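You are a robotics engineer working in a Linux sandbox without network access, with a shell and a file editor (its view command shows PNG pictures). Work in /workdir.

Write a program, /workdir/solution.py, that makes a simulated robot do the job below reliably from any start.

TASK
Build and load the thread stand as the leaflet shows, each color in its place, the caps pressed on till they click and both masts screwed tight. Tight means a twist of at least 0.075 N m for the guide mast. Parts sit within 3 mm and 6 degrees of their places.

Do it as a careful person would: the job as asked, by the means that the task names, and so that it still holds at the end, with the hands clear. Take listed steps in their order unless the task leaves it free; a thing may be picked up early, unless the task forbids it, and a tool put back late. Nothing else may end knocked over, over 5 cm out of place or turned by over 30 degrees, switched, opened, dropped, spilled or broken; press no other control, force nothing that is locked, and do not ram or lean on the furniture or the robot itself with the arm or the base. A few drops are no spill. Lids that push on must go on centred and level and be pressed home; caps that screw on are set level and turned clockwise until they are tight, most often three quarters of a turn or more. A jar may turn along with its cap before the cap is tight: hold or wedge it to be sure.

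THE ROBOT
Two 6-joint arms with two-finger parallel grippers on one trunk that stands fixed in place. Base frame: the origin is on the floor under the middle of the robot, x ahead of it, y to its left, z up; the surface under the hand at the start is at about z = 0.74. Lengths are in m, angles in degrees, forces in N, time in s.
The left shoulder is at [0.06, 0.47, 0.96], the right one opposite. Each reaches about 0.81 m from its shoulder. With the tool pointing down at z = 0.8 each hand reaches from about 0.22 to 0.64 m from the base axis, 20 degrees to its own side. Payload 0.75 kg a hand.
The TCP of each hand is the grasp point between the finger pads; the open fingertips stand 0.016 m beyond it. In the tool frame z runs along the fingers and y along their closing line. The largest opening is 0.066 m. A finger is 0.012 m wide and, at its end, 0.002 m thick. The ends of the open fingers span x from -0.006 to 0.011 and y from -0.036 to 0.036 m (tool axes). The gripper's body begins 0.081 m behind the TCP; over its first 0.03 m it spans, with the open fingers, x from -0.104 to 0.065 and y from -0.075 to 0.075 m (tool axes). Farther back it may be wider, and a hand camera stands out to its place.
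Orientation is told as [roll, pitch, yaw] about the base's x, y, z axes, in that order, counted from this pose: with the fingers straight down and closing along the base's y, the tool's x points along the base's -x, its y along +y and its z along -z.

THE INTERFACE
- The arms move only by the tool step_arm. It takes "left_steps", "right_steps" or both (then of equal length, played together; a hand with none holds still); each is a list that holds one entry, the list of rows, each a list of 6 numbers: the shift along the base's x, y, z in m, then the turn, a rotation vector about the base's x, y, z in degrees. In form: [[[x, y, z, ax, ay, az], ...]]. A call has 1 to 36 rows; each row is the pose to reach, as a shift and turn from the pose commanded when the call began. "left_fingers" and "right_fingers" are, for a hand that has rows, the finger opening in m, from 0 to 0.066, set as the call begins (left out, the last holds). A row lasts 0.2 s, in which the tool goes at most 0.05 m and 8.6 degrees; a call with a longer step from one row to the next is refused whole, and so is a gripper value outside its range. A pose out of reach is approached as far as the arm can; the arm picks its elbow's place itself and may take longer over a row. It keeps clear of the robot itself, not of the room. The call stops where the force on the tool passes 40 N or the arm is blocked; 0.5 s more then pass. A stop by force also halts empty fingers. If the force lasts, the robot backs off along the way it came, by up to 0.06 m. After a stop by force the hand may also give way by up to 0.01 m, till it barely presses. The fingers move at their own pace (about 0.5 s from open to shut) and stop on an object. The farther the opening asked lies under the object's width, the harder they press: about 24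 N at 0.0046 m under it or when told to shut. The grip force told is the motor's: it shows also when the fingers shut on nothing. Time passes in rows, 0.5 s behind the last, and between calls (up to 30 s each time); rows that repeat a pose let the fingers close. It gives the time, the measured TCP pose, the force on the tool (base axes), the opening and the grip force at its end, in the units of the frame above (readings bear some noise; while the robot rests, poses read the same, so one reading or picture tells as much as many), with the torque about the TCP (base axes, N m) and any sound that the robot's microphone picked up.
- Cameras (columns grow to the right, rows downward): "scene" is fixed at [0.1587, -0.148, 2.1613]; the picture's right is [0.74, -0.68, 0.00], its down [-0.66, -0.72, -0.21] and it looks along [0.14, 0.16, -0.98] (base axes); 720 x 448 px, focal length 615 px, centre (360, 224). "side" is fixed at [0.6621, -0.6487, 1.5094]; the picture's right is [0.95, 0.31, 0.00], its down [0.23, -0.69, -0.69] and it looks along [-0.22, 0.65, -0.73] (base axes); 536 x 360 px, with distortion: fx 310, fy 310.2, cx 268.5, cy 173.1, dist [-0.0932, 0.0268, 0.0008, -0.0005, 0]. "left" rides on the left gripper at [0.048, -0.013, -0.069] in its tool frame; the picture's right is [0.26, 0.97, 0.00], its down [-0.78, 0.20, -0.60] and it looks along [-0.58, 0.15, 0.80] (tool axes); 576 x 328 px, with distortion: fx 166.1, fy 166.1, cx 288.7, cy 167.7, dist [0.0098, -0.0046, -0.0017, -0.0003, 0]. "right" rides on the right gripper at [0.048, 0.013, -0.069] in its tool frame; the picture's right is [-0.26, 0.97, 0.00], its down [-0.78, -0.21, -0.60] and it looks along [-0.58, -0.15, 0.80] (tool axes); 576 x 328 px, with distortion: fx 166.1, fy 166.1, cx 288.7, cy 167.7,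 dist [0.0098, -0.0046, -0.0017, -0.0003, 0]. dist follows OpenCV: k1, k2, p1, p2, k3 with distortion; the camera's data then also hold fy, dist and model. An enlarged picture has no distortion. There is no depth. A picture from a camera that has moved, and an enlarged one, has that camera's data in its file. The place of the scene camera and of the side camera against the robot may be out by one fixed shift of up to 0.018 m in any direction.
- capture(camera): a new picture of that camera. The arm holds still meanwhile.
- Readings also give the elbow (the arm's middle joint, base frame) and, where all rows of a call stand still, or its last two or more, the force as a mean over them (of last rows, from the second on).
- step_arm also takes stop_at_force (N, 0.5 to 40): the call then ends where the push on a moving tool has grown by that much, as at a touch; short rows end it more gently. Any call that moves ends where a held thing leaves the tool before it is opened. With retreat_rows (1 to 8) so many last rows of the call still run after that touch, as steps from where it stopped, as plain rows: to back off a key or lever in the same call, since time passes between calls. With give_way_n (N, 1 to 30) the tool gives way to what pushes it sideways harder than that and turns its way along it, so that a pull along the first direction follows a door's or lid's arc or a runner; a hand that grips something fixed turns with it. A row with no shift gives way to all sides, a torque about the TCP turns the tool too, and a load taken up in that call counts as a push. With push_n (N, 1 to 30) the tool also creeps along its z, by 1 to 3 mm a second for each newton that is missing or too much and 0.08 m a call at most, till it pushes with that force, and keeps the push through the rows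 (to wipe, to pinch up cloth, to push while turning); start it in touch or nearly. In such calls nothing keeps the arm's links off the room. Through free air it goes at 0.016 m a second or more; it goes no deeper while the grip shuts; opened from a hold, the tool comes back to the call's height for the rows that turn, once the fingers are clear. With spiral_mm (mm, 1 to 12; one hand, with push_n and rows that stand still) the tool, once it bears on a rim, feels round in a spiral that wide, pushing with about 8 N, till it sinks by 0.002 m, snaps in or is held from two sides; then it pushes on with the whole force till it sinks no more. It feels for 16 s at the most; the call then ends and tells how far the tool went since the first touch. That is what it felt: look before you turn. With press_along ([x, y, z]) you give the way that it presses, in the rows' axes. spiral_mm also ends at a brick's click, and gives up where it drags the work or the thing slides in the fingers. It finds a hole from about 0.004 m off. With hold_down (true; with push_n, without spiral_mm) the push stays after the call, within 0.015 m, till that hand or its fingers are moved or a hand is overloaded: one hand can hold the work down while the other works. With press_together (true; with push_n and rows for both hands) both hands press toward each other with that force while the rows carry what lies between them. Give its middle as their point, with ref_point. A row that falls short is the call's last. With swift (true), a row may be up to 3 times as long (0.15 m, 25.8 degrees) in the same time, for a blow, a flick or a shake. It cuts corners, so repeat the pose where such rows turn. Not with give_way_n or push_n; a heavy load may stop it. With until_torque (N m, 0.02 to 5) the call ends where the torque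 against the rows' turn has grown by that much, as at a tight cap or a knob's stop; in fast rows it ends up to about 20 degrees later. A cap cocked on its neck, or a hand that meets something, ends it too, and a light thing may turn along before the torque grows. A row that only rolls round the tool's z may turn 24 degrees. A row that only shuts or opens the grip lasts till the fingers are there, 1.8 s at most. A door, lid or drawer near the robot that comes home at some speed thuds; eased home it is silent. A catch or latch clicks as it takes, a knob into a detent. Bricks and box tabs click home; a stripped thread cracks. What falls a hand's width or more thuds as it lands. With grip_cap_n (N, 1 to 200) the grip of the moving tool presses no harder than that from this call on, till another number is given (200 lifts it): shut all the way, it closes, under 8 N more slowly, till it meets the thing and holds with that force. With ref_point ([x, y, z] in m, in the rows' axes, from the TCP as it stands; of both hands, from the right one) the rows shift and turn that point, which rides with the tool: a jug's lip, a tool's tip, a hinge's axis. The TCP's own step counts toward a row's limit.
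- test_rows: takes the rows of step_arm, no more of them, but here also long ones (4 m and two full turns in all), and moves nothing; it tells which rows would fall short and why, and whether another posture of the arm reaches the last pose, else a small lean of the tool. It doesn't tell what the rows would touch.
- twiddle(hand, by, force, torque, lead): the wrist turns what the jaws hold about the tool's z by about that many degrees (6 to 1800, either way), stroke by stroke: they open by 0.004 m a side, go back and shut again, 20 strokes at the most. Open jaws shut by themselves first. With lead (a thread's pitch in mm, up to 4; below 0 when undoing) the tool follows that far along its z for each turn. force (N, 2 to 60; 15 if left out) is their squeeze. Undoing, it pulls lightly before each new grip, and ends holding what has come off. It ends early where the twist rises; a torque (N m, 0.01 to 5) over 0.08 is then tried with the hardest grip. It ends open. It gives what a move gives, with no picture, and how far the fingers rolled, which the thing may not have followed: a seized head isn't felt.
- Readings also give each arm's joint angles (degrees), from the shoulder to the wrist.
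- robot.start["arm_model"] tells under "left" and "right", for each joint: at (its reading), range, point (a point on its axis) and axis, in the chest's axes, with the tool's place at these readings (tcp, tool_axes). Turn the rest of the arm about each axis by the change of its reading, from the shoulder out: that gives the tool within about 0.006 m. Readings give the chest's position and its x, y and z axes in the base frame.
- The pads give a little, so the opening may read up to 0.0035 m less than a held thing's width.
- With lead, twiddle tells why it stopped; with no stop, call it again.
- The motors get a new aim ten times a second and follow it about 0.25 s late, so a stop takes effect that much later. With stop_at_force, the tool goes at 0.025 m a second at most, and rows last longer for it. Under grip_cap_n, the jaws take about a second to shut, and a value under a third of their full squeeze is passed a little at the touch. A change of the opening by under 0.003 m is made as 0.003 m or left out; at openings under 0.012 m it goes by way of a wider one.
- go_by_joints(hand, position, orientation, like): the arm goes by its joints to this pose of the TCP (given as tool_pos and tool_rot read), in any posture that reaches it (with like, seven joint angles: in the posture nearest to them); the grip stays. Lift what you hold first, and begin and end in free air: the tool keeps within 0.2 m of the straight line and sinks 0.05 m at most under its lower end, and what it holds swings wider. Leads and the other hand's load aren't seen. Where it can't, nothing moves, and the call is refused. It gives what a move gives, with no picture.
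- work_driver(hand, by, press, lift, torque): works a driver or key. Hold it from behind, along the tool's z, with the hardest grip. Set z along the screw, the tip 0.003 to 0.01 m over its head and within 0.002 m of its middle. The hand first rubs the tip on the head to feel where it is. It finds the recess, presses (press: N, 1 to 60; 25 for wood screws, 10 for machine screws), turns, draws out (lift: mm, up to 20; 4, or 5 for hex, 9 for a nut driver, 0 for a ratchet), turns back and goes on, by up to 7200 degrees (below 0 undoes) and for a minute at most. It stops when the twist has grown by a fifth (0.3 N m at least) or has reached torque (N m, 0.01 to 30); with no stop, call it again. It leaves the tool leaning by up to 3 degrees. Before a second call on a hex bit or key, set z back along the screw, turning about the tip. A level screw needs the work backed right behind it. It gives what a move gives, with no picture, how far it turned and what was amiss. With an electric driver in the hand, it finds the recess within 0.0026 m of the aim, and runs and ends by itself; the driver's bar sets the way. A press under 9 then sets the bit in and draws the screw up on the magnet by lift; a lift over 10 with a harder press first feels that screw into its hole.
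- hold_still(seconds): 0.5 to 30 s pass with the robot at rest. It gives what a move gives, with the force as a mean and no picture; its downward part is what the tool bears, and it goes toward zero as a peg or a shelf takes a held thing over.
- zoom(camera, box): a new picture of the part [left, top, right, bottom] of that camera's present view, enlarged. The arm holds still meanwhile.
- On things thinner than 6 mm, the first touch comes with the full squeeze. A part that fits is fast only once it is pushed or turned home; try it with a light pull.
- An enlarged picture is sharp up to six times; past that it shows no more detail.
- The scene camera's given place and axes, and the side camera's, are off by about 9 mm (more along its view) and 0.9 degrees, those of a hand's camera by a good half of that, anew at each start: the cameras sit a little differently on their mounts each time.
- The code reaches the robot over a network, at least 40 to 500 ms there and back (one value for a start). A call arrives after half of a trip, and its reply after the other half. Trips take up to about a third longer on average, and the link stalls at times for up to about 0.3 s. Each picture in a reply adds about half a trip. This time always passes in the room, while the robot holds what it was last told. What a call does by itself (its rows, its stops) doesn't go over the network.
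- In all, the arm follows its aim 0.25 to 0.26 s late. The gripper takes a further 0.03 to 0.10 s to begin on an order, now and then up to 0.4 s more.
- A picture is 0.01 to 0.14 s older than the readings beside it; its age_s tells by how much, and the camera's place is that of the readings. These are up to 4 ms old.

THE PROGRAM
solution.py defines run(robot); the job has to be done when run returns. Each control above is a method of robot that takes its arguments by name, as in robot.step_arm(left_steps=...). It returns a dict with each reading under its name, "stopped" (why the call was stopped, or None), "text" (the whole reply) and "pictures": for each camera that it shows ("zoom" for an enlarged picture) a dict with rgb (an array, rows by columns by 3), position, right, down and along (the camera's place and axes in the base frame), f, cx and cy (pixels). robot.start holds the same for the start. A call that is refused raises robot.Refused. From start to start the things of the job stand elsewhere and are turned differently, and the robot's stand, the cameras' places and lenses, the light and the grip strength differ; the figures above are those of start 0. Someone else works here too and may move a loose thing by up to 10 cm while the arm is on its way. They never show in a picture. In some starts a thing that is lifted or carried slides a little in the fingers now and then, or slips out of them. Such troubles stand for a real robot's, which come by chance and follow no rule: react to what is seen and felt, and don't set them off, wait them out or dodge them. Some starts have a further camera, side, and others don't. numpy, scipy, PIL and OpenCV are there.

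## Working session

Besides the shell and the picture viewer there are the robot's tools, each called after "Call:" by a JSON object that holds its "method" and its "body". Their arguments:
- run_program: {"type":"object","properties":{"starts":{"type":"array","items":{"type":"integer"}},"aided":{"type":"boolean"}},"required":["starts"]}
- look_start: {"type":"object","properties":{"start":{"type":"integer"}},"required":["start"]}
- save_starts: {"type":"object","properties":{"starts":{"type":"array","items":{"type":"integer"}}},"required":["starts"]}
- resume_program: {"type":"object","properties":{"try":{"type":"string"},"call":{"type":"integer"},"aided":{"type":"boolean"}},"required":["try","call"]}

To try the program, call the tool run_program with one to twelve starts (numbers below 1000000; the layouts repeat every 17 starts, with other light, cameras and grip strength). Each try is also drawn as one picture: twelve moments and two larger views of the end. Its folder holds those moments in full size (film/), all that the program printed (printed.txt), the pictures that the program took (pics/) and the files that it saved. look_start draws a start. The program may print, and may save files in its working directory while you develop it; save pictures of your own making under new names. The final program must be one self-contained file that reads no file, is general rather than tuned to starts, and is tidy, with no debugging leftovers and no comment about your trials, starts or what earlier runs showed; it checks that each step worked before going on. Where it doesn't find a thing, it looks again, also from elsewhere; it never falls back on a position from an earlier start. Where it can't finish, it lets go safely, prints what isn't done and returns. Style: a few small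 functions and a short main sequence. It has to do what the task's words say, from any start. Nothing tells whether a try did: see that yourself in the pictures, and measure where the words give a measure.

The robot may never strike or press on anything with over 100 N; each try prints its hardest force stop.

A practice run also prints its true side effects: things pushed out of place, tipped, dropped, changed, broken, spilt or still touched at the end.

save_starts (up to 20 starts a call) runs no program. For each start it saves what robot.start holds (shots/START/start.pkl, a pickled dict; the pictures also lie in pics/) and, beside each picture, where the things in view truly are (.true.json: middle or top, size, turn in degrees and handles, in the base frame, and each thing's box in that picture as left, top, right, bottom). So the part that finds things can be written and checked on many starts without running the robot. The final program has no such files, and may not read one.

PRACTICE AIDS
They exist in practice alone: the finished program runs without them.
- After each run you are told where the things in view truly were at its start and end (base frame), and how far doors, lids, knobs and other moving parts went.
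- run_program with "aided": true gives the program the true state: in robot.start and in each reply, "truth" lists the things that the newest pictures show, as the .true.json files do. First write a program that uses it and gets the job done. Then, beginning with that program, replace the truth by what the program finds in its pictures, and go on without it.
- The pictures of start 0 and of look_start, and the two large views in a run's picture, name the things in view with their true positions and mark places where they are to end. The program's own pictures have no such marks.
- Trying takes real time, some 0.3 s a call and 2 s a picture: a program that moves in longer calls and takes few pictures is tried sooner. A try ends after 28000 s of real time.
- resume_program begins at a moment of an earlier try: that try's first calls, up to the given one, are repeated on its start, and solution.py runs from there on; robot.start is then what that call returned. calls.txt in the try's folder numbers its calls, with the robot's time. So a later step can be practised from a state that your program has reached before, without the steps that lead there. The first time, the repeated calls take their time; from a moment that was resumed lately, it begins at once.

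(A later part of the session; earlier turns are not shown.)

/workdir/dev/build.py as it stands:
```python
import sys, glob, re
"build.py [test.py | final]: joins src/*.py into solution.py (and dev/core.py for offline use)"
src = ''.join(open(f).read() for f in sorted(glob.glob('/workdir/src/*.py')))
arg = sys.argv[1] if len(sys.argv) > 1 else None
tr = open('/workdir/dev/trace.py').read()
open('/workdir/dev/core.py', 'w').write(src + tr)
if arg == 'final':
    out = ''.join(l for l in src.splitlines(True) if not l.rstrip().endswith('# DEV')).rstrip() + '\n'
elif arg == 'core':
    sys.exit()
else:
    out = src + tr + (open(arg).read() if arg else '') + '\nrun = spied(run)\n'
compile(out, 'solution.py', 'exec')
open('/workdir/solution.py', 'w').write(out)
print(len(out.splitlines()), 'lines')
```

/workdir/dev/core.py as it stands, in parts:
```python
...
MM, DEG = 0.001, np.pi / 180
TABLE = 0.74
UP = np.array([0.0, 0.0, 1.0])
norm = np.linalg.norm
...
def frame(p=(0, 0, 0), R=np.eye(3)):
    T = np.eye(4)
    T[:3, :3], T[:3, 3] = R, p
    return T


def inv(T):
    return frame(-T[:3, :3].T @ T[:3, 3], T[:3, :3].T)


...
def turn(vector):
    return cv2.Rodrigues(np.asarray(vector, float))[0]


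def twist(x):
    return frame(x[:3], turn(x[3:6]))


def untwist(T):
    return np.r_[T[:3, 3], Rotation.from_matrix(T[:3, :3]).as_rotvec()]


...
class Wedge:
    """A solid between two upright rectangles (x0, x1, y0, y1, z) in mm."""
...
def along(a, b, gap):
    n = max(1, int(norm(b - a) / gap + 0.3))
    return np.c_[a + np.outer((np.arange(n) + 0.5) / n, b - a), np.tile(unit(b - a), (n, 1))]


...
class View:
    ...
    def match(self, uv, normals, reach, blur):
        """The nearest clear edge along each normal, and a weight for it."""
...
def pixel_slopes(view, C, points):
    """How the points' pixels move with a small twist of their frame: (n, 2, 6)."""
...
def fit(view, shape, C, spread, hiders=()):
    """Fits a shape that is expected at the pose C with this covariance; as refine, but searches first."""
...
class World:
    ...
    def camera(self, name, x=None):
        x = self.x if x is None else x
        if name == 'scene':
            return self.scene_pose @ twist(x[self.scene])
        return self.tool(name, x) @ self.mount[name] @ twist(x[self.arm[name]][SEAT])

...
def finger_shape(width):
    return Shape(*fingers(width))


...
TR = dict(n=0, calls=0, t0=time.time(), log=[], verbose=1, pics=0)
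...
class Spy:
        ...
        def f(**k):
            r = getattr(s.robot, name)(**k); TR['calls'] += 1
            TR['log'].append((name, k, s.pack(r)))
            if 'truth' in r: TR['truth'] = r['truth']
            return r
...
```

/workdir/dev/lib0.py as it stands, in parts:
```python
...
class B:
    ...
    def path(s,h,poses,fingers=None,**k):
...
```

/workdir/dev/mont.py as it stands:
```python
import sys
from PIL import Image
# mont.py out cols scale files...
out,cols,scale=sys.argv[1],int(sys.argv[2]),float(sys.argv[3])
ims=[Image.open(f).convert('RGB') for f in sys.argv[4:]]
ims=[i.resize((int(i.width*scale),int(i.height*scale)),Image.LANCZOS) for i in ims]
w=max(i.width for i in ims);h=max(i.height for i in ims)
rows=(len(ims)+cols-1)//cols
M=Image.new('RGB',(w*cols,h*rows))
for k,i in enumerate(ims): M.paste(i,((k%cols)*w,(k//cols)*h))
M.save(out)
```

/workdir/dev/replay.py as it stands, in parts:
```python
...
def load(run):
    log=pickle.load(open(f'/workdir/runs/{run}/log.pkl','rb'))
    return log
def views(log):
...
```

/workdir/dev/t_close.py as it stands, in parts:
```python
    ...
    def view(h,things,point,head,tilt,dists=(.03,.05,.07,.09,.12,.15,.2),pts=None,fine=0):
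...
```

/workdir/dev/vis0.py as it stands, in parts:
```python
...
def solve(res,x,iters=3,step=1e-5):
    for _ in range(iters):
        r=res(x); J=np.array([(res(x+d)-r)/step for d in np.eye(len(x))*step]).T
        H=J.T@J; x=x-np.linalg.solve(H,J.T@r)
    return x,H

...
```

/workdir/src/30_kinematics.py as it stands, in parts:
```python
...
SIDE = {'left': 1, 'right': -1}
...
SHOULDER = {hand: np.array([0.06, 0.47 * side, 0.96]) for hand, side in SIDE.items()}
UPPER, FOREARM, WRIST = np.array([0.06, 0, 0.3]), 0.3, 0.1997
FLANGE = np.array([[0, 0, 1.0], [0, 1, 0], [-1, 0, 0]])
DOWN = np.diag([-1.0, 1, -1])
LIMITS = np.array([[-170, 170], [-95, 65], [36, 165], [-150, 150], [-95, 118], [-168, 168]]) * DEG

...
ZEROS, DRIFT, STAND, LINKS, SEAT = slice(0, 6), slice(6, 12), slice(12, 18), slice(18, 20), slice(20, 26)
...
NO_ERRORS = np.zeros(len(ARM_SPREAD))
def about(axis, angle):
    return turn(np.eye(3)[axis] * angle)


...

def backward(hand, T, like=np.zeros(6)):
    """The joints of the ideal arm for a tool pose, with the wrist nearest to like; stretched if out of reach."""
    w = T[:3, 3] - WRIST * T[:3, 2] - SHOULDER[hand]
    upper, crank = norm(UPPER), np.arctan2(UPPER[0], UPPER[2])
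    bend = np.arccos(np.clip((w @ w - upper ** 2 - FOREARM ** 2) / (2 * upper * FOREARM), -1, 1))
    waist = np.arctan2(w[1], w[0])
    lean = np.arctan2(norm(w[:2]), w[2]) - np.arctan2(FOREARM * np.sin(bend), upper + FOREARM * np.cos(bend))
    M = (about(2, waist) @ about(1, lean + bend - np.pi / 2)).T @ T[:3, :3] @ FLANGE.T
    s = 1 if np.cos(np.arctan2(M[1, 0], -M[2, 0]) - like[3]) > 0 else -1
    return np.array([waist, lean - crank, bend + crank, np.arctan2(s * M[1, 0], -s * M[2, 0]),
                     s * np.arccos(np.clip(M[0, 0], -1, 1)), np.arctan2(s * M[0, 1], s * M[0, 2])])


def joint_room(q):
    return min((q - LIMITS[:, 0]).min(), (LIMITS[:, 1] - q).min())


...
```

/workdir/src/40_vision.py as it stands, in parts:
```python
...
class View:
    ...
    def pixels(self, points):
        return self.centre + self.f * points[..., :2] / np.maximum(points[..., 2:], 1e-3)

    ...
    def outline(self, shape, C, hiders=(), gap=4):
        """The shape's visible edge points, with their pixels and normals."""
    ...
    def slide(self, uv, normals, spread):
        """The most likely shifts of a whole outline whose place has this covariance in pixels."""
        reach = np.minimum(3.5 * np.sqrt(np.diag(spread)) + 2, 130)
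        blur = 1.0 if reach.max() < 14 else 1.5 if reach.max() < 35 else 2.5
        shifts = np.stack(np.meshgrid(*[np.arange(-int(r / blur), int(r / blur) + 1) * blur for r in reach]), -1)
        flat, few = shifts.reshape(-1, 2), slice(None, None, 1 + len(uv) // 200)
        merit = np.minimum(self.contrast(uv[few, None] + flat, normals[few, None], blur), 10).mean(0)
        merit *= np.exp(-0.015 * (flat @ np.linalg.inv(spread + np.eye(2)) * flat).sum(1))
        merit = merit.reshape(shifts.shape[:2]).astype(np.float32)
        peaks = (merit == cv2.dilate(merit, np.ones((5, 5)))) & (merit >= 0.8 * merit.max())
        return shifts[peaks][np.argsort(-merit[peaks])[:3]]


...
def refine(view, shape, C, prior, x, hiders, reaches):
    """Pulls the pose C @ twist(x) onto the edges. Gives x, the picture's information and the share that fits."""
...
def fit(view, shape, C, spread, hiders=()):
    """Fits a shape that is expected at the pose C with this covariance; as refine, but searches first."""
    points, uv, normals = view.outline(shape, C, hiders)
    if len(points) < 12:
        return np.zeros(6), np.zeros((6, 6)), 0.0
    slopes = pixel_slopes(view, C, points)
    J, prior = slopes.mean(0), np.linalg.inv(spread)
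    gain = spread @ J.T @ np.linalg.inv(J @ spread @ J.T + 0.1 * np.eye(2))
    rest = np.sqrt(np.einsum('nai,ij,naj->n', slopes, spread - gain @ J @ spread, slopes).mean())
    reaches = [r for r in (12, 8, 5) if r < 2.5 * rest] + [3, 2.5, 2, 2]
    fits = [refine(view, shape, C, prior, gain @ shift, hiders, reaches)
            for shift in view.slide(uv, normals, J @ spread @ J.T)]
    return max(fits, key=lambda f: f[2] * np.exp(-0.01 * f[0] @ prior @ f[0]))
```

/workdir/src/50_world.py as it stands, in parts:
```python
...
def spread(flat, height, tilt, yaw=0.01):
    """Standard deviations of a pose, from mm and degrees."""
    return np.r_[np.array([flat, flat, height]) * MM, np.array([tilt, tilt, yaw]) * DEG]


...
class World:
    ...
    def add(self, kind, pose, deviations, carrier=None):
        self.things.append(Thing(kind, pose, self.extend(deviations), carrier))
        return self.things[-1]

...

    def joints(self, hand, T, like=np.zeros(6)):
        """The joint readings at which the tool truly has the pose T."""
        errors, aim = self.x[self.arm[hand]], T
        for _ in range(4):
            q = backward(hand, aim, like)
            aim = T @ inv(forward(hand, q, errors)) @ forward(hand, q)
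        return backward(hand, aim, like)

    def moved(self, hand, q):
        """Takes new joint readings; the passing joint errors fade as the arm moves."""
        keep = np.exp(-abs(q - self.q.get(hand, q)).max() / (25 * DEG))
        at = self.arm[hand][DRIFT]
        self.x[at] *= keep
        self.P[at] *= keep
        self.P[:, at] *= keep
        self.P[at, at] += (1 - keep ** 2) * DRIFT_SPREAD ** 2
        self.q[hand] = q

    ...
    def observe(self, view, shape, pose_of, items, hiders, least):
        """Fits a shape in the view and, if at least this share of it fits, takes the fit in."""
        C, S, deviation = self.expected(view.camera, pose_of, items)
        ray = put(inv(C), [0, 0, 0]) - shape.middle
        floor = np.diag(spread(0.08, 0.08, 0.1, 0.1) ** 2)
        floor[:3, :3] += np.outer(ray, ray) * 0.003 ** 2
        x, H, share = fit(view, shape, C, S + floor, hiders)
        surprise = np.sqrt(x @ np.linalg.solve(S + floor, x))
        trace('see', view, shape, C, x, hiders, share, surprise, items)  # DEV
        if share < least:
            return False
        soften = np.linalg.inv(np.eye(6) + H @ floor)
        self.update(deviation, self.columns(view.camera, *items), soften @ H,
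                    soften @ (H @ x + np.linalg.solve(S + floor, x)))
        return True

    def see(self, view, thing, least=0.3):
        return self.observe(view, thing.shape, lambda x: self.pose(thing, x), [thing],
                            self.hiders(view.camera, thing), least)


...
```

Call:
{"method": "run_program", "body": {"starts": [28], "aided": true}}

```text
start 28: the program ran to its end; ended at 112 s after 76 calls; force stops 0; side effects: none; picture: runs/015_start28/film.png
truly, at the start (base frame, m): thread stand base middle [0.478, -0.012, 0.759], turned -89.0 degrees; cone pin middle [0.434, -0.219, 0.791], turned -100.0 degrees; cone seat middle [0.313, 0.318, 0.756], turned -86.0 degrees; thread cone middle [0.409, 0.382, 0.775], turned -174.0 degrees; cone pin middle [0.425, -0.268, 0.791], turned -100.0 degrees; cone seat middle [0.356, 0.081, 0.756], turned -49.0 degrees; thread cone middle [0.437, 0.205, 0.775], turned -92.0 degrees; cone pin middle [0.416, -0.317, 0.791], turned -100.0 degrees; cone seat middle [0.356, 0.205, 0.756], turned 122.0 degrees; thread cone middle [0.501, 0.315, 0.775], turned 166.0 degrees; spool pin middle [0.38, -0.234, 0.784], turned -100.0 degrees; thread reel middle [0.626, 0.375, 0.765], turned -17.0 degrees; spool pin middle [0.371, -0.284, 0.784], turned -100.0 degrees; thread reel middle [0.588, 0.483, 0.765], turned 153.0 degrees; wound bobbin middle [0.3, -0.203, 0.746], turned -169.0 degrees; thread guide middle [0.614, 0.035, 0.756], turned -94.0 degrees
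truly, at the end (base frame, m): thread stand base middle [0.478, -0.012, 0.759], turned -89.0 degrees; cone pin middle [0.434, -0.219, 0.791], turned -100.0 degrees; cone seat middle [0.313, 0.318, 0.756], turned -86.0 degrees; thread cone middle [0.409, 0.382, 0.775], turned -174.0 degrees; cone pin middle [0.425, -0.268, 0.791], turned -100.0 degrees; cone seat middle [0.356, 0.081, 0.756], turned -49.0 degrees; thread cone middle [0.437, 0.205, 0.775], turned -92.0 degrees; cone pin middle [0.416, -0.317, 0.791], turned -100.0 degrees; cone seat middle [0.356, 0.205, 0.756], turned 122.0 degrees; thread cone middle [0.501, 0.315, 0.775], turned 166.0 degrees; spool pin middle [0.38, -0.234, 0.784], turned -100.0 degrees; thread reel middle [0.626, 0.375, 0.765], turned -17.0 degrees; spool pin middle [0.371, -0.284, 0.784], turned -100.0 degrees; thread reel middle [0.588, 0.483, 0.765], turned 153.0 degrees; wound bobbin middle [0.3, -0.203, 0.746], turned -169.0 degrees; thread guide middle [0.614, 0.035, 0.756], turned -94.0 degrees
[-41.6   35.45  82.13   0.37  32.92  -0.48]
small first [ 0.03 -0.14  1.32 -0.51 -0.98  0.34 -4.22 -0.93 -5.22] 
   mean [-0.01  0.    0.    0.04  0.01 -0.06 -0.04 -0.04 -0.04] 
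   sd   [0.12 0.19 0.32 0.37 0.3  0.44 0.51 0.59 0.68]
small, rest first [ 0.04  0.16 -0.22  0.02  0.09  0.09  0.59  0.49 -0.43] 
   mean [-0.   -0.01  0.02  0.02 -0.02  0.04 -0.04  0.06  0.03] 
   sd   [0.08 0.09 0.18 0.28 0.15 0.22 0.49 0.6  0.61]
large first [ 0.    0.05 -0.01 -0.49  0.09 -0.07 -0.43 -1.25 -0.58] 
   mean [ 0.01 -0.02 -0.    0.02 -0.02  0.01  0.14  0.14  0.21] 
   sd   [0.09 0.12 0.28 0.2  0.32 0.2  0.39 1.   0.43]
large slow first [-0.07  0.09 -0.12  0.41  0.15 -0.22 -0.13  0.26 -0.49] 
   mean [ 0.01  0.01 -0.01 -0.04  0.    0.04  0.   -0.   -0.07] 
   sd   [0.14 0.04 0.19 0.45 0.31 0.64 0.56 0.54 0.53]
waist only first [ 0.03  0.09 -0.2   0.08  0.21  0.04  0.22  0.49  0.  ] 
   mean [-0.01  0.02 -0.04  0.01 -0.01 -0.01  0.21 -0.04  0.02] 
   sd   [0.09 0.03 0.07 0.34 0.14 0.39 0.39 0.62 0.27]
waist+elbow first [ 0.05  0.04 -0.46 -0.31  0.1   0.37  2.48 -0.15  2.31] 
   mean [-0.    0.02  0.02  0.04 -0.02 -0.03 -0.13  0.09 -0.28] 
   sd   [0.07 0.03 0.22 0.32 0.16 0.29 0.86 0.32 1.06]
waist+q5 first [-0.07  0.02  0.01  0.07 -0.13 -0.12  0.42 -0.58  0.01] 
   mean [-0.    0.01  0.02 -0.03 -0.03  0.01 -0.02 -0.1  -0.16] 
   sd   [0.06 0.04 0.07 0.26 0.31 0.35 1.13 0.33 0.47]
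shoulder only
-2 [ 0.04 -0.07 -0.09  0.18  0.76  0.04] [-2.18  0.82  0.  ]
-1 [-0.01 -1.    0.13  0.09 -0.13 -0.17] [2.51 0.12 9.7 ]
1 [ 0.06  0.01 -0.06  0.04 -0.05 -0.24] [0.55 0.61 0.4 ]
1 [-0.01  0.   -0.01  0.3   0.   -0.18] [ 0.02  0.57 -0.  ]
0.5 [-0.01  0.01  0.07 -0.19  0.02  0.15] [-0.54 -0.47 -0.6 ]
0.5 [ 0.02  0.54 -0.05 -0.21 -0.09  0.2 ] [-0.86 -0.26 -5.1 ]
0.3 [-0.01  0.18  0.15 -0.19 -0.13  0.15] [-0.98 -0.52 -2.6 ]
0.3 [-0.01  0.34 -0.05 -0.09 -0.09  0.15] [-0.33 -0.27 -3.  ]
0.3 [ 0.02  0.45 -0.01  0.48  0.25 -0.31] [-2.32  1.25 -4.99]
-2 [ 0.03  0.02 -0.1  -0.12 -0.03  0.22] [0.66 0.11 0.4 ]
-1 [ 0.02 -0.75  0.08 -0.12  0.08  0.21] [1.45 0.02 7.09]
3 [-0.06  0.47  0.09  0.15 -0.06 -0.44] [-1.73 -0.43 -5.29]
real time 64 s, cpu 1 s, calls 76
```

```bash
cd /workdir; python3 - <<'E'
p='/workdir/src/30_kinematics.py'; s=open(p).read()
a=s.index('def backward('); b=s.index('def joint_room')
s=s[:a]+'''def backward(hand, T, errors=NO_ERRORS):
    """The joint readings for a tool pose; the arm is stretched if that is out of reach."""
    T = inv(frame(SHOULDER[hand] + errors[STAND][:3], turn(errors[STAND][3:]))) @ T
    w = T[:3, 3] - WRIST * T[:3, 2]
    elbow, forearm = UPPER + errors[LINKS][0] * UP, FOREARM + errors[LINKS][1]
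    upper, crank = norm(elbow), np.arctan2(elbow[0], elbow[2])
    bend = np.arccos(np.clip((w @ w - upper ** 2 - forearm ** 2) / (2 * upper * forearm), -1, 1))
    waist = np.arctan2(w[1], w[0])
    lean = np.arctan2(norm(w[:2]), w[2]) - np.arctan2(forearm * np.sin(bend), upper + forearm * np.cos(bend))
    M = (about(2, waist) @ about(1, lean + bend - np.pi / 2)).T @ T[:3, :3] @ FLANGE.T
    return np.array([waist, lean - crank, bend + crank, np.arctan2(M[1, 0], -M[2, 0]), np.arccos(np.clip(M[0, 0], -1, 1)),
                     np.arctan2(M[0, 1], M[0, 2])]) - errors[ZEROS] - errors[DRIFT]


'''+s[b:]
s=s.replace("[-95, 118]","[14, 118]")
open(p,'w').write(s)
p='/workdir/src/50_world.py'; s=open(p).read()
a=s.index('    def joints('); b=s.index('    def moved(')
s=s[:a]+'''    def joints(self, hand, T):
        return backward(hand, T, self.x[self.arm[hand]])

'''+s[b:]
s=s.replace("if share < least:","if share < least or surprise > 6:")
open(p,'w').write(s)
p='/workdir/src/40_vision.py'; s=open(p).read()
s=s.replace('''        return shifts[peaks][np.argsort(-merit[peaks])[:3]]''','''        return zip(merit[peaks], shifts[peaks])''')
s=s.replace('''"""The most likely shifts of a whole outline whose place has this covariance in pixels."""''','''"""Merits and shifts of a whole outline whose place has this covariance in pixels."""''')
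s=s.replace("1 + len(uv) // 200","1 + len(uv) // 120")
a=s.index("    rest = np.sqrt(np.einsum")
s=s[:a]+'''    left = spread - gain @ J @ spread
    rest = np.sqrt(np.einsum('nai,ij,naj->n', slopes, left, slopes).mean())
    draws = np.random.default_rng(0).multivariate_normal(np.zeros(6), left, int(min(rest ** 2 / 2, 60)), check_valid='ignore')
    starts = []
    for x in np.vstack([np.zeros(6), draws]):
        uv, normals = view.outline(shape, C @ twist(x), hiders)[1:]
        if len(uv) >= 12:
            starts += [(merit, x + gain @ shift) for merit, shift in view.slide(uv, normals, J @ spread @ J.T)]
    reaches = [r for r in (10, 7, 5) if r < 2.5 * rest] + [3, 2.5, 2, 2]
    fits = [refine(view, shape, C, prior, x, hiders, reaches)
            for _, x in sorted(starts, key=lambda s: -s[0])[:3 + len(draws) // 6]]
    return max(fits, key=lambda f: f[2] * np.exp(-0.01 * f[0] @ prior @ f[0]))
'''
open(p,'w').write(s)
E
python3 dev/build.py core; cat > /tmp/t5.py <<'E'
import sys,glob; sys.path.insert(0,'/workdir/dev')
from replay import *
TR['draw']=0; import io,contextlib
def rec(kind,*a):
    if kind=='see': R.append('%.2f/%.1f'%(a[5],a[6]))
core.trace=rec; out={}
for run in ['runs/013_start28']+sorted(glob.glob('runs/01[12]_*')):
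    log=load(run[5:]); R=[]; t0=time.time(); fing=[]
    for i,rig,v in views(log):
        w=rig.world
        if v is None:
            t=log[0][2]['truth'][0]
            base=w.add('base',frame([*t['centre'][:2],TABLE],about(2,(t['yaw']+90)*DEG)),spread(12,.3,.1,1)); n=0; continue
        if v.camera=='scene': continue
        n+=1
        if '013' in run and n>4: break
        if '013' in run or n in(5,6,7,9,10,11): w.see(v,base,.55)
    print(run[5:],' '.join(R),'%.0fs'%(time.time()-t0),*[np.round(w.x[w.arm[h]][ZEROS][3:]/DEG,1) for h in SIDE],*[np.round(w.x[w.arm[h]][SEAT][:3]/MM,1) for h in SIDE])
E
python3 /tmp/t5.py; python3 dev/mont.py pics/m.png 2 1.3 runs/011_start20/pics/0{02,04,07,09}_zoom.png 2>/dev/null || ls runs/011_start20/pics | grep png | head -20
```

```text
013_start28 0.78/1.8 0.70/1.8 0.78/1.0 0.78/1.6 3s [2.3 0.9 3.2] [0. 0. 0.] [-1.5 -1.4  8.5] [0. 0. 0.]
011_start17 0.75/0.9 0.77/1.5 0.81/0.7 0.81/1.2 0.77/1.9 0.80/0.4 5s [ 0.7 -1.2  0.4] [1.4 1.4 0.7] [-3.8 -2.2 -4.2] [-3.4 -2.9 -4.7]
011_start18 0.59/1.1 0.63/3.2 0.84/1.5 0.76/1.5 0.77/1.5 0.80/0.6 4s [ 3.1  0.9 -0.3] [ 0.4 -1.4 -4.3] [4.1 5.8 8.8] [-0.7  1.7  3.7]
011_start19 0.76/1.3 0.74/0.6 0.77/0.6 0.74/1.9 0.77/1.2 0.81/1.4 4s [ 1.  -1.8 -2.7] [ 2.5 -2.9  2.7] [ 0.4 -0.6 -1.4] [ 3.3 -0.8  0.8]
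011_start20 0.75/1.6 0.78/1.0 0.82/1.2 0.78/1.3 0.76/0.9 0.78/0.6 4s [-4.   0.7 -0.2] [ 3.   0.5 -0.2] [ 1.3 -0.8 -2.6] [ 0.1 -1.2 -1.5]
011_start21 0.77/1.6 0.45/3.1 0.71/1.8 0.82/0.7 0.78/1.6 0.82/1.0 4s [ 3.   0.4 -2. ] [ 1.8 -0.3 -0.6] [-7.  -0.4  1.3] [0.2 1.9 2.9]
011_start22 0.74/1.4 0.82/3.8 0.76/0.9 0.83/2.1 0.75/0.9 0.80/0.7 4s [-0.1  0.1  0.3] [ 4.9 -1.2  1. ] [ -1.4  -7.3 -13.8] [-0.   0.3  1. ]
011_start23 0.64/1.4 0.77/2.5 0.83/0.8 0.82/0.7 0.73/1.4 0.77/1.0 5s [-3.8  0.3 -0.5] [ 1.8  1.2 -1.8] [-6.3 -1.1 -2.8] [ 2.7 -2.  -1. ]
011_start24 0.76/0.6 0.76/1.3 0.78/0.8 0.60/2.0 0.76/2.5 0.81/1.5 4s [0.8 0.5 0.3] [ 3.6 -2.8 -0. ] [-0.9 -0.6 -2.4] [-0.3  1.5  6.2]
011_start25 0.70/1.5 0.42/1.6 0.77/1.4 0.80/1.1 0.72/1.4 0.75/0.9 4s [-1.5 -2.8 -0.5] [-3.6  0.4  1.4] [ 2.9 -2.2 -3.5] [1.4 0.7 2.7]
012_start26 0.77/1.3 0.78/1.5 0.81/1.0 0.75/2.1 0.77/1.9 0.79/0.2 5s [-1.   0.6  4.7] [-4.3  0.1  1.8] [-0.6 -1.6 -2.1] [ 6.3 -2.3 -2. ]
012_start27 0.77/0.8 0.74/1.2 0.80/0.5 0.73/1.5 0.77/1.9 0.78/0.7 5s [ 1.2 -0.4  1.1] [-2.5  0.8 -1.6] [-3.   0.3  2.7] [2.6 1.7 5.7]
012_start28 0.69/1.8 0.71/2.1 0.80/1.0 0.75/1.4 0.76/1.0 0.80/0.9 5s [2.3 0.7 3.6] [-1.7  2.1 -0.7] [-2.6  1.7  6.9] [1.7 0.4 2.6]
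012_start29 0.78/1.4 0.76/1.5 0.82/0.3 0.60/1.3 0.72/2.2 0.79/1.2 4s [ 2.4 -1.7 -0.8] [ 0.9  0.2 -0.9] [1.3 1.4 4.7] [0.2 3.  7.1]
012_start30 0.73/1.3 0.73/1.3 0.81/0.8 0.78/1.4 0.76/1.0 0.79/0.9 4s [2.  0.6 2.4] [ 2.2 -1.6  1.7] [-2.4 -0.9 -1.1] [-1.2 -3.2 -2.2]
012_start31 0.80/1.5 0.86/0.9 0.82/1.0 0.82/1.5 0.75/1.9 0.74/0.7 4s [ 2.4 -2.  -2.6] [-0.2  1.6  1.2] [ 1.6 -1.2 -1.8] [6.2 0.5 3.1]
012_start32 0.72/1.0 0.71/1.0 0.76/0.8 0.75/1.2 0.76/1.7 0.76/1.0 4s [ 1.1 -1.7 -0.1] [-1.  -2.5  1.1] [-0.6 -2.3 -3.8] [ 4.3 -3.1 -3.2]
012_start33 0.76/1.4 0.80/2.5 0.79/1.3 0.82/1.1 0.76/2.0 0.77/0.7 4s [-2.3 -0.3 -1.6] [-1.3  2.3  0.8] [0.5 3.8 9.2] [ 2.6 -2.7 -5.8]
000_left.png
000_right.png
000_scene.png
000_side.png
002_zoom.png
004_zoom.png
008_zoom.png
010_zoom.png
013_zoom.png
014_zoom.png
015_zoom.png
016_zoom.png
017_zoom.png
018_zoom.png
019_zoom.png
020_zoom.png
021_zoom.png
022_zoom.png
025_zoom.png
027_zoom.png
```

```bash
cd /workdir; cat > /tmp/t6.py <<'E'
import sys,glob; sys.path.insert(0,'/workdir/dev')
from replay import *
ims=[]
for run in ('011_start20','011_start22'):
    n=0
    for i,rig,v in views(load(run)):
        if v is None or v.camera=='scene': continue
        n+=1; w=rig.world
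        if n>2: break
        im=(255*(v.rgb/255.)**.6).astype(np.uint8); im=cv2.resize(im,None,fx=1.6,fy=1.6,interpolation=cv2.INTER_CUBIC)
        for p in v.outline(finger_shape(round(w.width[v.camera],3)),inv(w.mount[v.camera]),(),4)[1]: cv2.circle(im,tuple(int(c) for c in p*1.6),1,(0,255,0),-1)
        ims.append(im); print(v.f,w.width[v.camera],np.round(w.mount[v.camera][:3,3]/MM,1))
cv2.imwrite('pics/m.png',np.vstack([np.hstack(ims[i:i+2]) for i in range(0,len(ims),2)])[...,::-1])
E
python3 /tmp/t6.py
```

```text
456.6 0.066 [ 48.7 -13.4 -68.8]
775.7 0.0201 [ 48.7 -13.4 -68.8]
414.6 0.0659 [ 43.8 -12.6 -62.7]
714.2 0.0205 [ 43.8 -12.6 -62.7]
```

View /workdir/pics/m.png

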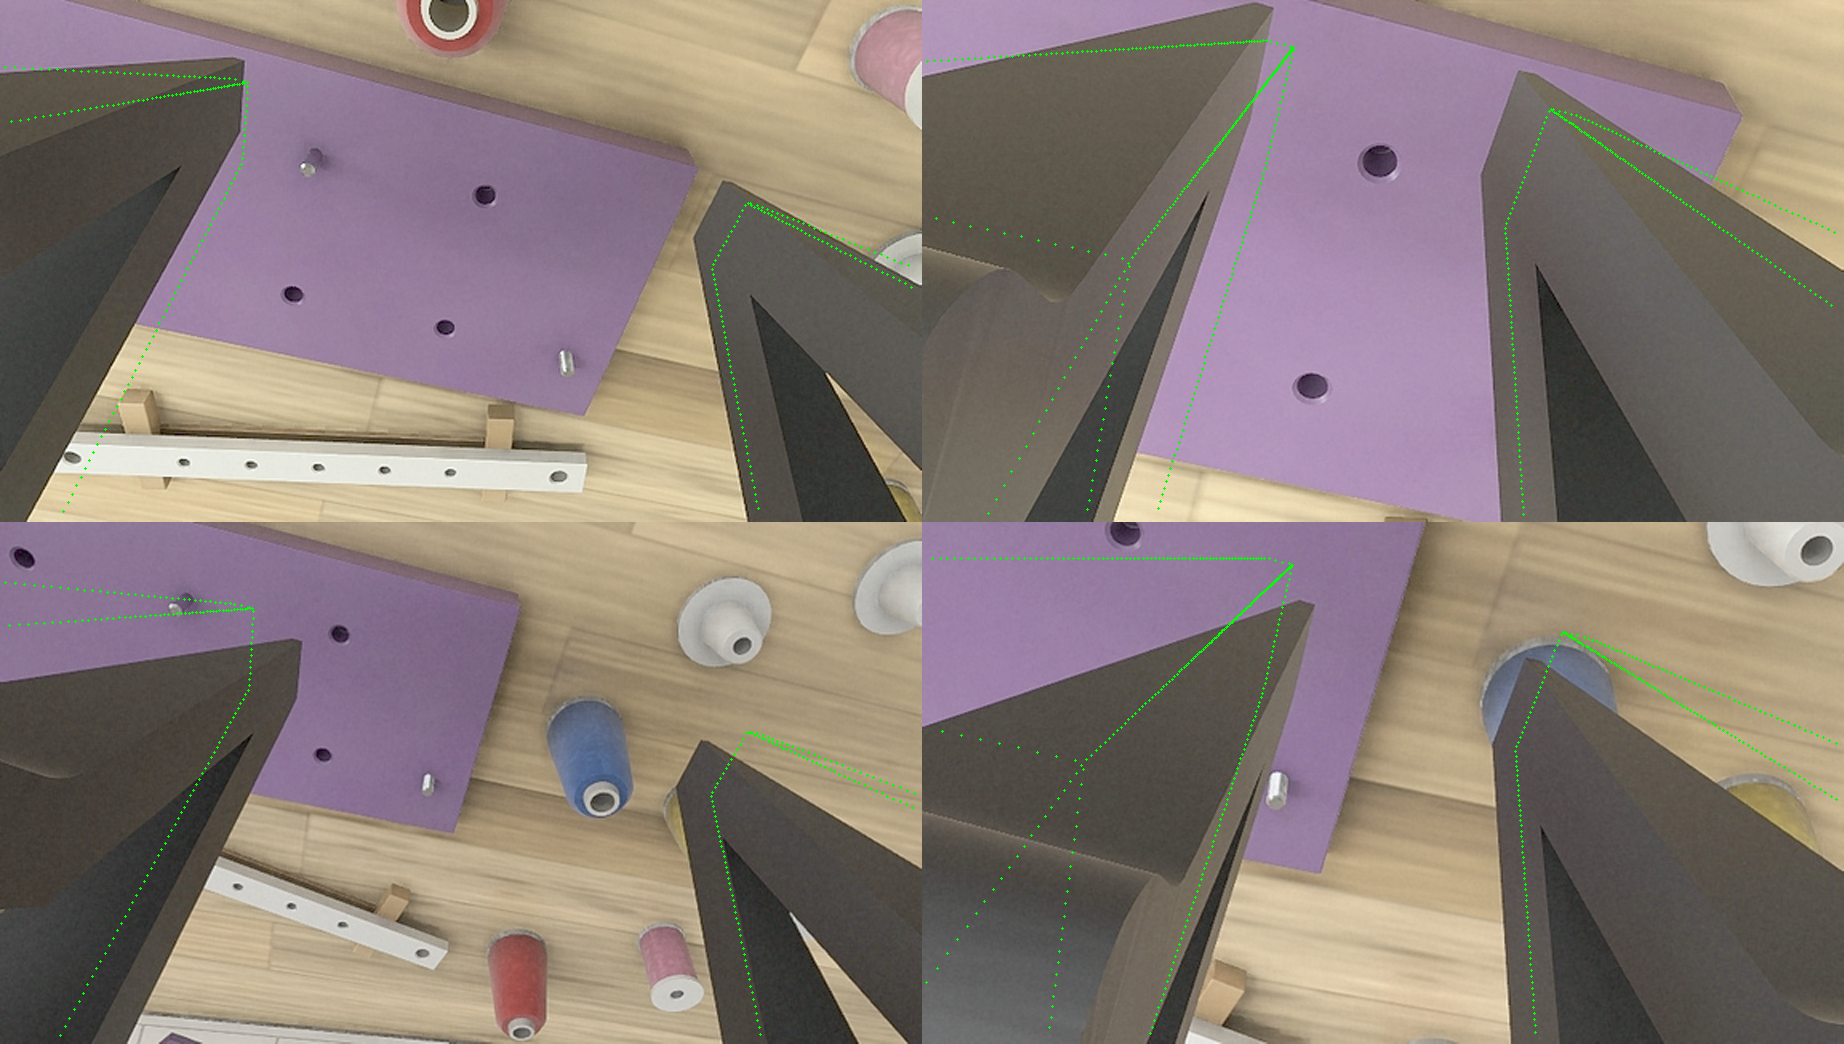

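```bash
cd /workdir; cat > dev/bundle.py <<'E'
from replay import *
from scipy.spatial import cKDTree
def signed(view,shape,C,hiders,pts,nrm):
    _,uv,n=view.outline(shape,C,hiders,1.5)
    d,j=cKDTree(np.c_[uv,6*np.c_[n[:,0]**2-n[:,1]**2,2*n[:,0]*n[:,1]]]).query(np.c_[pts,6*np.c_[nrm[:,0]**2-nrm[:,1]**2,2*nrm[:,0]*nrm[:,1]]])
    s=np.sign((n[j]*nrm).sum(1))
    return ((uv[j]-pts)*n[j]).sum(1)*s
def bundle(make,p0,sp,groups,reaches=(6,4,3,3,2,2,2),verbose=True):
    "groups: dicts x (6), S (6x6), views [(view, C0, D, extra, hiders)]: pose = C0 @ twist(x) @ D"
    p=np.array(p0,float); p0=p.copy(); sp=np.array(sp,float); free=np.nonzero(sp)[0]; k=len(free)
    for reach in reaches:
        A=np.diag(sp[free]**-2.); b=-A@(p-p0)[free]; keep=[]; shares=[]; res=[]
        for g in groups:
            H=np.zeros((k+6,k+6)); h=np.zeros(k+6); Si=np.linalg.inv(g['S']); H[k:,k:]=Si; h[k:]=-Si@g['x']
            for view,C0,extra,hiders in g['views']:
                C=C0@twist(g['x']); sh=make(p,extra)
                pts,uv,n=view.outline(sh,C,hiders)
                if len(pts)<12: continue
                e,wt=view.match(uv,n,reach,1.0); off=((e-uv)*n).sum(1)
                Jx=(pixel_slopes(view,C,pts)*n[:,:,None]).sum(1); Jp=np.zeros((len(uv),k)); s0=signed(view,sh,C,hiders,uv,n)
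                for a,i in enumerate(free):
                    pp=p.copy(); pp[i]+=.02; Jp[:,a]=(signed(view,make(pp,extra),C,hiders,uv,n)-s0)/.02
                bad=abs(Jp).max(1)>3*view.f/norm(C[:3,3])*MM*3
                J=np.c_[Jp,Jx]; w=wt/(1+(off/(.35*reach))**2)*~bad
                H+=J.T@(J*w[:,None]); h+=J.T@(w*off); shares.append(np.mean(wt*(abs(off)<1))); res+=list(abs(off[wt>.5]))
            Hx=np.linalg.inv(H[k:,k:]); A+=H[:k,:k]-H[:k,k:]@Hx@H[k:,:k]; b+=h[:k]-H[:k,k:]@Hx@h[k:]; keep.append((Hx,H[k:,:k],h[k:]))
        dp=np.linalg.solve(A,b); p[free]+=dp
        for g,(Hx,B,hx) in zip(groups,keep): g['x']=untwist(twist(g['x'])@twist(Hx@(hx-B@dp)))
        if verbose: print('reach',reach,'share %.2f med %.2f'%(np.mean(shares),np.median(res)),p)
    sd=np.zeros(len(p)); sd[free]=np.sqrt(np.diag(np.linalg.inv(A))); print('sd',sd)
    return p
def draw(view,shape,C,hiders=(),k=1.0,gamma=1):
    im=cv2.resize((255*(view.rgb/255.)**gamma).astype(np.uint8),None,fx=k,fy=k,interpolation=cv2.INTER_CUBIC)
    for p in view.outline(shape,C,hiders,7)[1]: cv2.circle(im,tuple(int(c) for c in ((p+.5)*k-.5)*16),12,(0,255,0),-1,cv2.LINE_AA,4)
    return im
def sheet(ims,cols,name='/workdir/pics/m.png'):
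    ims=list(ims)+[ims[0]*0]*(-len(ims)%cols)
    cv2.imwrite(name,np.vstack([np.hstack(ims[i:i+cols]) for i in range(0,len(ims),cols)])[...,::-1])
E
cat > /tmp/t7.py <<'E'
import sys,glob; sys.path.insert(0,'/workdir/dev')
from bundle import *
class Quick(Shape):
    def __init__(s,*solids): s.solids=solids; s.middle=np.zeros(3)
def make(p,width):
    half=width/MM/2
    return Quick(*[Wedge((p[4],p[5],s*(half+p[6]),s*(half+p[7]),-24),(p[0],p[1],s*(half+p[2]),s*(half+p[3]),p[8])) for s in (1,-1)])
p0=[-2.5,8.5,0,2,-17.7,21.5,4.1,17,16]
groups=[]
for run in sorted(glob.glob('runs/01[12]_*')):
    n=0; log=load(run[5:])
    for i,rig,v in views(log):
        if v is None or v.camera=='scene': continue
        n+=1; w=rig.world
        if n>4: break
        C=inv(w.mount[v.camera]); wd=w.width[v.camera]
        if n%2:
            S=np.diag(np.r_[[4.5*MM]*3,[.6*DEG]*3]**2); x,H,share=fit(v,make(p0,wd),C,S)
            groups.append(dict(x=x,S=S,views=[],name=run[-2:]+v.camera[0],share=share,mount=w.mount[v.camera]))
        groups[-1]['views'].append((v,C,wd,()))
print(' '.join('%s %.2f'%(g['name'],g['share']) for g in groups))
p=bundle(make,p0,[1,1,.5,1,5,5,3,6,0],groups,(10,8,6,4,3,3,2,2))
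M=np.array([inv(inv(g['mount'])@twist(g['x']))[:3,3]/MM for g in groups]); G=np.array([g['mount'][:3,3]/MM for g in groups])
print('true',M[0::2].mean(0),M[0::2].std(0),M[1::2].mean(0),M[1::2].std(0),'\ngiven',G[0::2].mean(0),G[0::2].std(0),'diff sd',(M-G).std(0),'rot sd',np.std([g['x'][3:] for g in groups],0)/DEG)
sheet([draw(v,make(p,e),C@twist(g['x']),gamma=.6) for g in groups[6:12] for v,C,e,_ in g['views']],3)
E
python3 /tmp/t7.py
```

```text
17l 0.49 17r 0.48 18l 0.60 18r 0.50 19l 0.44 19r 0.52 20l 0.44 20r 0.50 21l 0.48 21r 0.47 22l 0.43 22r 0.48 23l 0.43 23r 0.57 24l 0.44 24r 0.59 25l 0.51 25r 0.49 26l 0.49 26r 0.52 27l 0.50 27r 0.56 28l 0.53 28r 0.55 29l 0.63 29r 0.56 30l 0.51 30r 0.50 31l 0.49 31r 0.61 32l 0.48 32r 0.50 33l 0.57 33r 0.47
reach 10 share 0.29 med 2.23 [ -0.21  10.39  -0.06   0.11 -15.05  23.97   4.35  17.91  16.  ]
reach 8 share 0.28 med 1.51 [ -0.08  10.27  -0.06   0.11 -14.53  24.2    4.38  17.53  16.  ]
reach 6 share 0.30 med 1.22 [ -0.07  10.22  -0.06   0.12 -14.35  24.15   4.31  17.11  16.  ]
reach 4 share 0.32 med 0.99 [ -0.05  10.27  -0.05   0.12 -14.09  24.18   4.22  16.9   16.  ]
reach 3 share 0.34 med 0.84 [ -0.07  10.3   -0.04   0.13 -14.01  24.14   4.16  16.85  16.  ]
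reach 3 share 0.36 med 0.79 [ -0.04  10.34  -0.04   0.13 -13.9   24.09   4.11  16.73  16.  ]
reach 2 share 0.37 med 0.65 [ -0.04  10.4   -0.03   0.13 -13.87  24.07   4.08  16.7   16.  ]
reach 2 share 0.37 med 0.60 [  0.03  10.52  -0.01   0.13 -13.81  24.05   4.07  16.68  16.  ]
sd [0.04 0.04 0.   0.   0.04 0.03 0.01 0.03 0.  ]
true [ 48.69 -14.14 -66.69] [3.39 3.75 4.38] [ 48.18  14.71 -65.81] [2.8  2.63 4.36] 
given [ 47.4  -12.77 -68.39] [1.29 0.72 1.44] diff sd [3.47 3.88 4.47] rot sd [0.8  0.82 1.07]
```

View /workdir/pics/m.png

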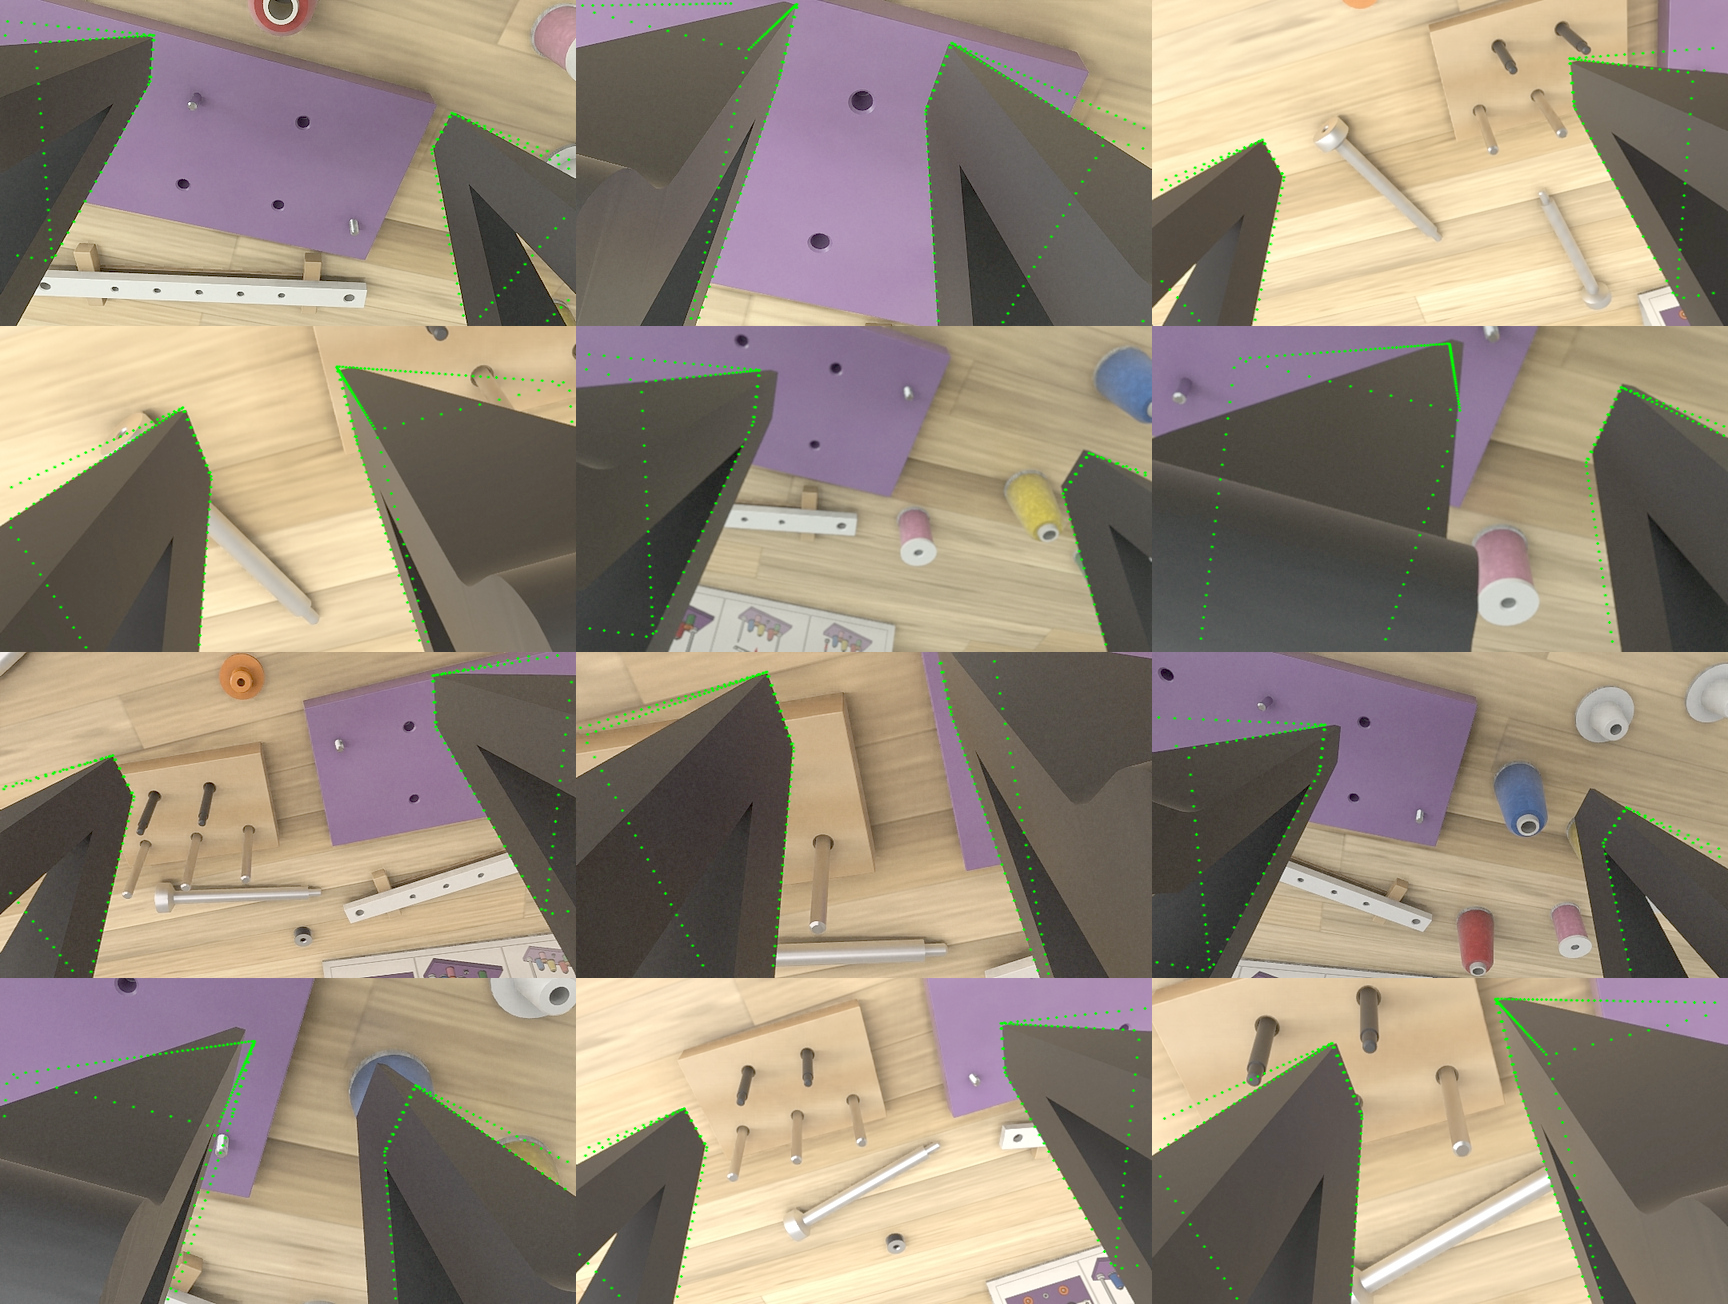

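```bash
cd /workdir; cat > /tmp/t7.py <<'E'
import sys,glob; sys.path.insert(0,'/workdir/dev')
from bundle import *
class Wire:
    def __init__(s,lines): s.lines=np.array(lines)*MM; s.middle=s.lines.mean((0,1))
    def edges(s,eye,gap):
        f=np.vstack([along(a,b,gap) for a,b in s.lines]); return f[:,:3],f[:,3:]
def make(p,width,n=3):
    half=width/MM/2
    L=[((p[0],0,16),(p[1],0,16)),((p[0],0,16),(p[2],p[3],-8)),((p[4],p[5],16),(p[6],p[7],-4))][:n]
    return Wire([[(x,s*(half+y+p[8]),z) for x,y,z in l] for l in L for s in (1,-1)])
p0=[-2.5,8.5,-11,2.4,8.5,2,12,9,0]
groups=[]
for run in sorted(glob.glob('runs/01[12]_*')):
    n=0; log=load(run[5:])
    for i,rig,v in views(log):
        if v is None or v.camera=='scene': continue
        n+=1; w=rig.world
        if n>4: break
        C=inv(w.mount[v.camera]); wd=w.width[v.camera]
        if n%2:
            S=np.diag(np.r_[[4.5*MM]*3,[.6*DEG]*3]**2); x,H,share=fit(v,make(p0,wd),C,S)
            groups.append(dict(x=x,S=S,views=[],name=run[-2:]+v.camera[0],share=share,mount=w.mount[v.camera]))
        groups[-1]['views'].append((v,C,wd,()))
print(' '.join('%s %.2f'%(g['name'],g['share']) for g in groups))
p=bundle(make,p0,[1,1,5,3,2,1,6,6,.3],groups,(14,14,10,10,8,6,4))
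for g in groups:
    v,C,wd,_=g['views'][0]; g['x'],H,g['share']=fit(v,make(p,wd),C,g['S'])
print(' '.join('%s %.2f'%(g['name'],g['share']) for g in groups))
p=bundle(make,p,[1,1,5,3,2,1,6,6,.3],groups,(6,4,3,3,2,2,2))
M=np.array([inv(inv(g['mount'])@twist(g['x']))[:3,3]/MM for g in groups]); G=np.array([g['mount'][:3,3]/MM for g in groups])
print('true',M[0::2].mean(0),M[0::2].std(0),M[1::2].mean(0),M[1::2].std(0),'\ngiven',G[0::2].mean(0),G[0::2].std(0),'diff sd',(M-G).std(0),'rot mean',np.mean([g['x'][3:] for g in groups],0)/DEG,'rot sd',np.std([g['x'][3:] for g in groups],0)/DEG)
sheet([draw(v,make(p,e),C@twist(g['x']),gamma=.6,k=.8) for g in groups[6:12] for v,C,e,_ in g['views']],4)
E
python3 /tmp/t7.py
```

```text
17l 0.78 17r 0.78 18l 0.78 18r 0.79 19l 0.82 19r 0.84 20l 0.80 20r 0.77 21l 0.78 21r 0.86 22l 0.83 22r 0.82 23l 0.79 23r 0.81 24l 0.87 24r 0.74 25l 0.79 25r 0.82 26l 0.74 26r 0.79 27l 0.81 27r 0.79 28l 0.70 28r 0.82 29l 0.76 29r 0.76 30l 0.70 30r 0.75 31l 0.78 31r 0.80 32l 0.76 32r 0.74 33l 0.75 33r 0.77
reach 14 share 0.66 med 0.70 [ -1.29   8.5  -10.     2.41   8.59   1.99  12.55  10.44  -0.12]
reach 14 share 0.93 med 0.28 [-1.28  8.5  -9.9   2.41  8.49  2.11 12.51 10.88 -0.13]
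reach 10 share 0.97 med 0.21 [-1.28  8.5  -9.89  2.41  8.49  2.11 12.51 10.9  -0.13]
reach 10 share 0.97 med 0.19 [-1.29  8.5  -9.89  2.4   8.49  2.11 12.52 10.89 -0.13]
reach 8 share 0.97 med 0.19 [-1.29  8.5  -9.88  2.4   8.49  2.1  12.52 10.88 -0.13]
reach 6 share 0.97 med 0.19 [-1.29  8.5  -9.88  2.4   8.49  2.1  12.52 10.87 -0.12]
reach 4 share 0.98 med 0.18 [-1.3   8.5  -9.88  2.4   8.49  2.09 12.53 10.86 -0.12]
sd [0.58 1.   0.58 0.01 0.58 0.03 0.58 0.04 0.  ]
17l 1.00 17r 0.99 18l 1.00 18r 0.99 19l 1.00 19r 0.98 20l 1.00 20r 0.99 21l 0.99 21r 1.00 22l 1.00 22r 1.00 23l 1.00 23r 1.00 24l 0.99 24r 0.99 25l 1.00 25r 1.00 26l 0.96 26r 0.99 27l 1.00 27r 1.00 28l 0.99 28r 1.00 29l 1.00 29r 1.00 30l 0.99 30r 1.00 31l 0.99 31r 0.99 32l 1.00 32r 1.00 33l 1.00 33r 1.00
reach 6 share 0.97 med 0.21 [-0.87  8.5  -9.47  2.4   8.92  2.09 12.94 10.86 -0.12]
reach 4 share 0.98 med 0.18 [-0.88  8.5  -9.46  2.4   8.91  2.09 12.95 10.87 -0.12]
reach 3 share 0.98 med 0.17 [-0.88  8.5  -9.46  2.4   8.91  2.09 12.95 10.86 -0.12]
reach 3 share 0.98 med 0.17 [-0.88  8.5  -9.46  2.4   8.91  2.09 12.95 10.86 -0.12]
reach 2 share 0.98 med 0.17 [-0.88  8.5  -9.46  2.4   8.91  2.1  12.95 10.86 -0.12]
reach 2 share 0.98 med 0.16 [-0.88  8.5  -9.46  2.4   8.91  2.1  12.95 10.86 -0.12]
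reach 2 share 0.98 med 0.16 [-0.88  8.5  -9.46  2.4   8.91  2.1  12.95 10.87 -0.12]
sd [0.58 1.   0.58 0.01 0.58 0.03 0.58 0.04 0.  ]
true [ 47.4  -13.44 -69.89] [3.93 4.16 5.41] [ 46.88  13.88 -67.69] [3.5  3.1  3.87] 
given [ 47.4  -12.77 -68.39] [1.29 0.72 1.44] diff sd [4.26 4.01 5.55] rot mean [-0.   -0.04  0.06] rot sd [0.36 0.29 0.35]
```

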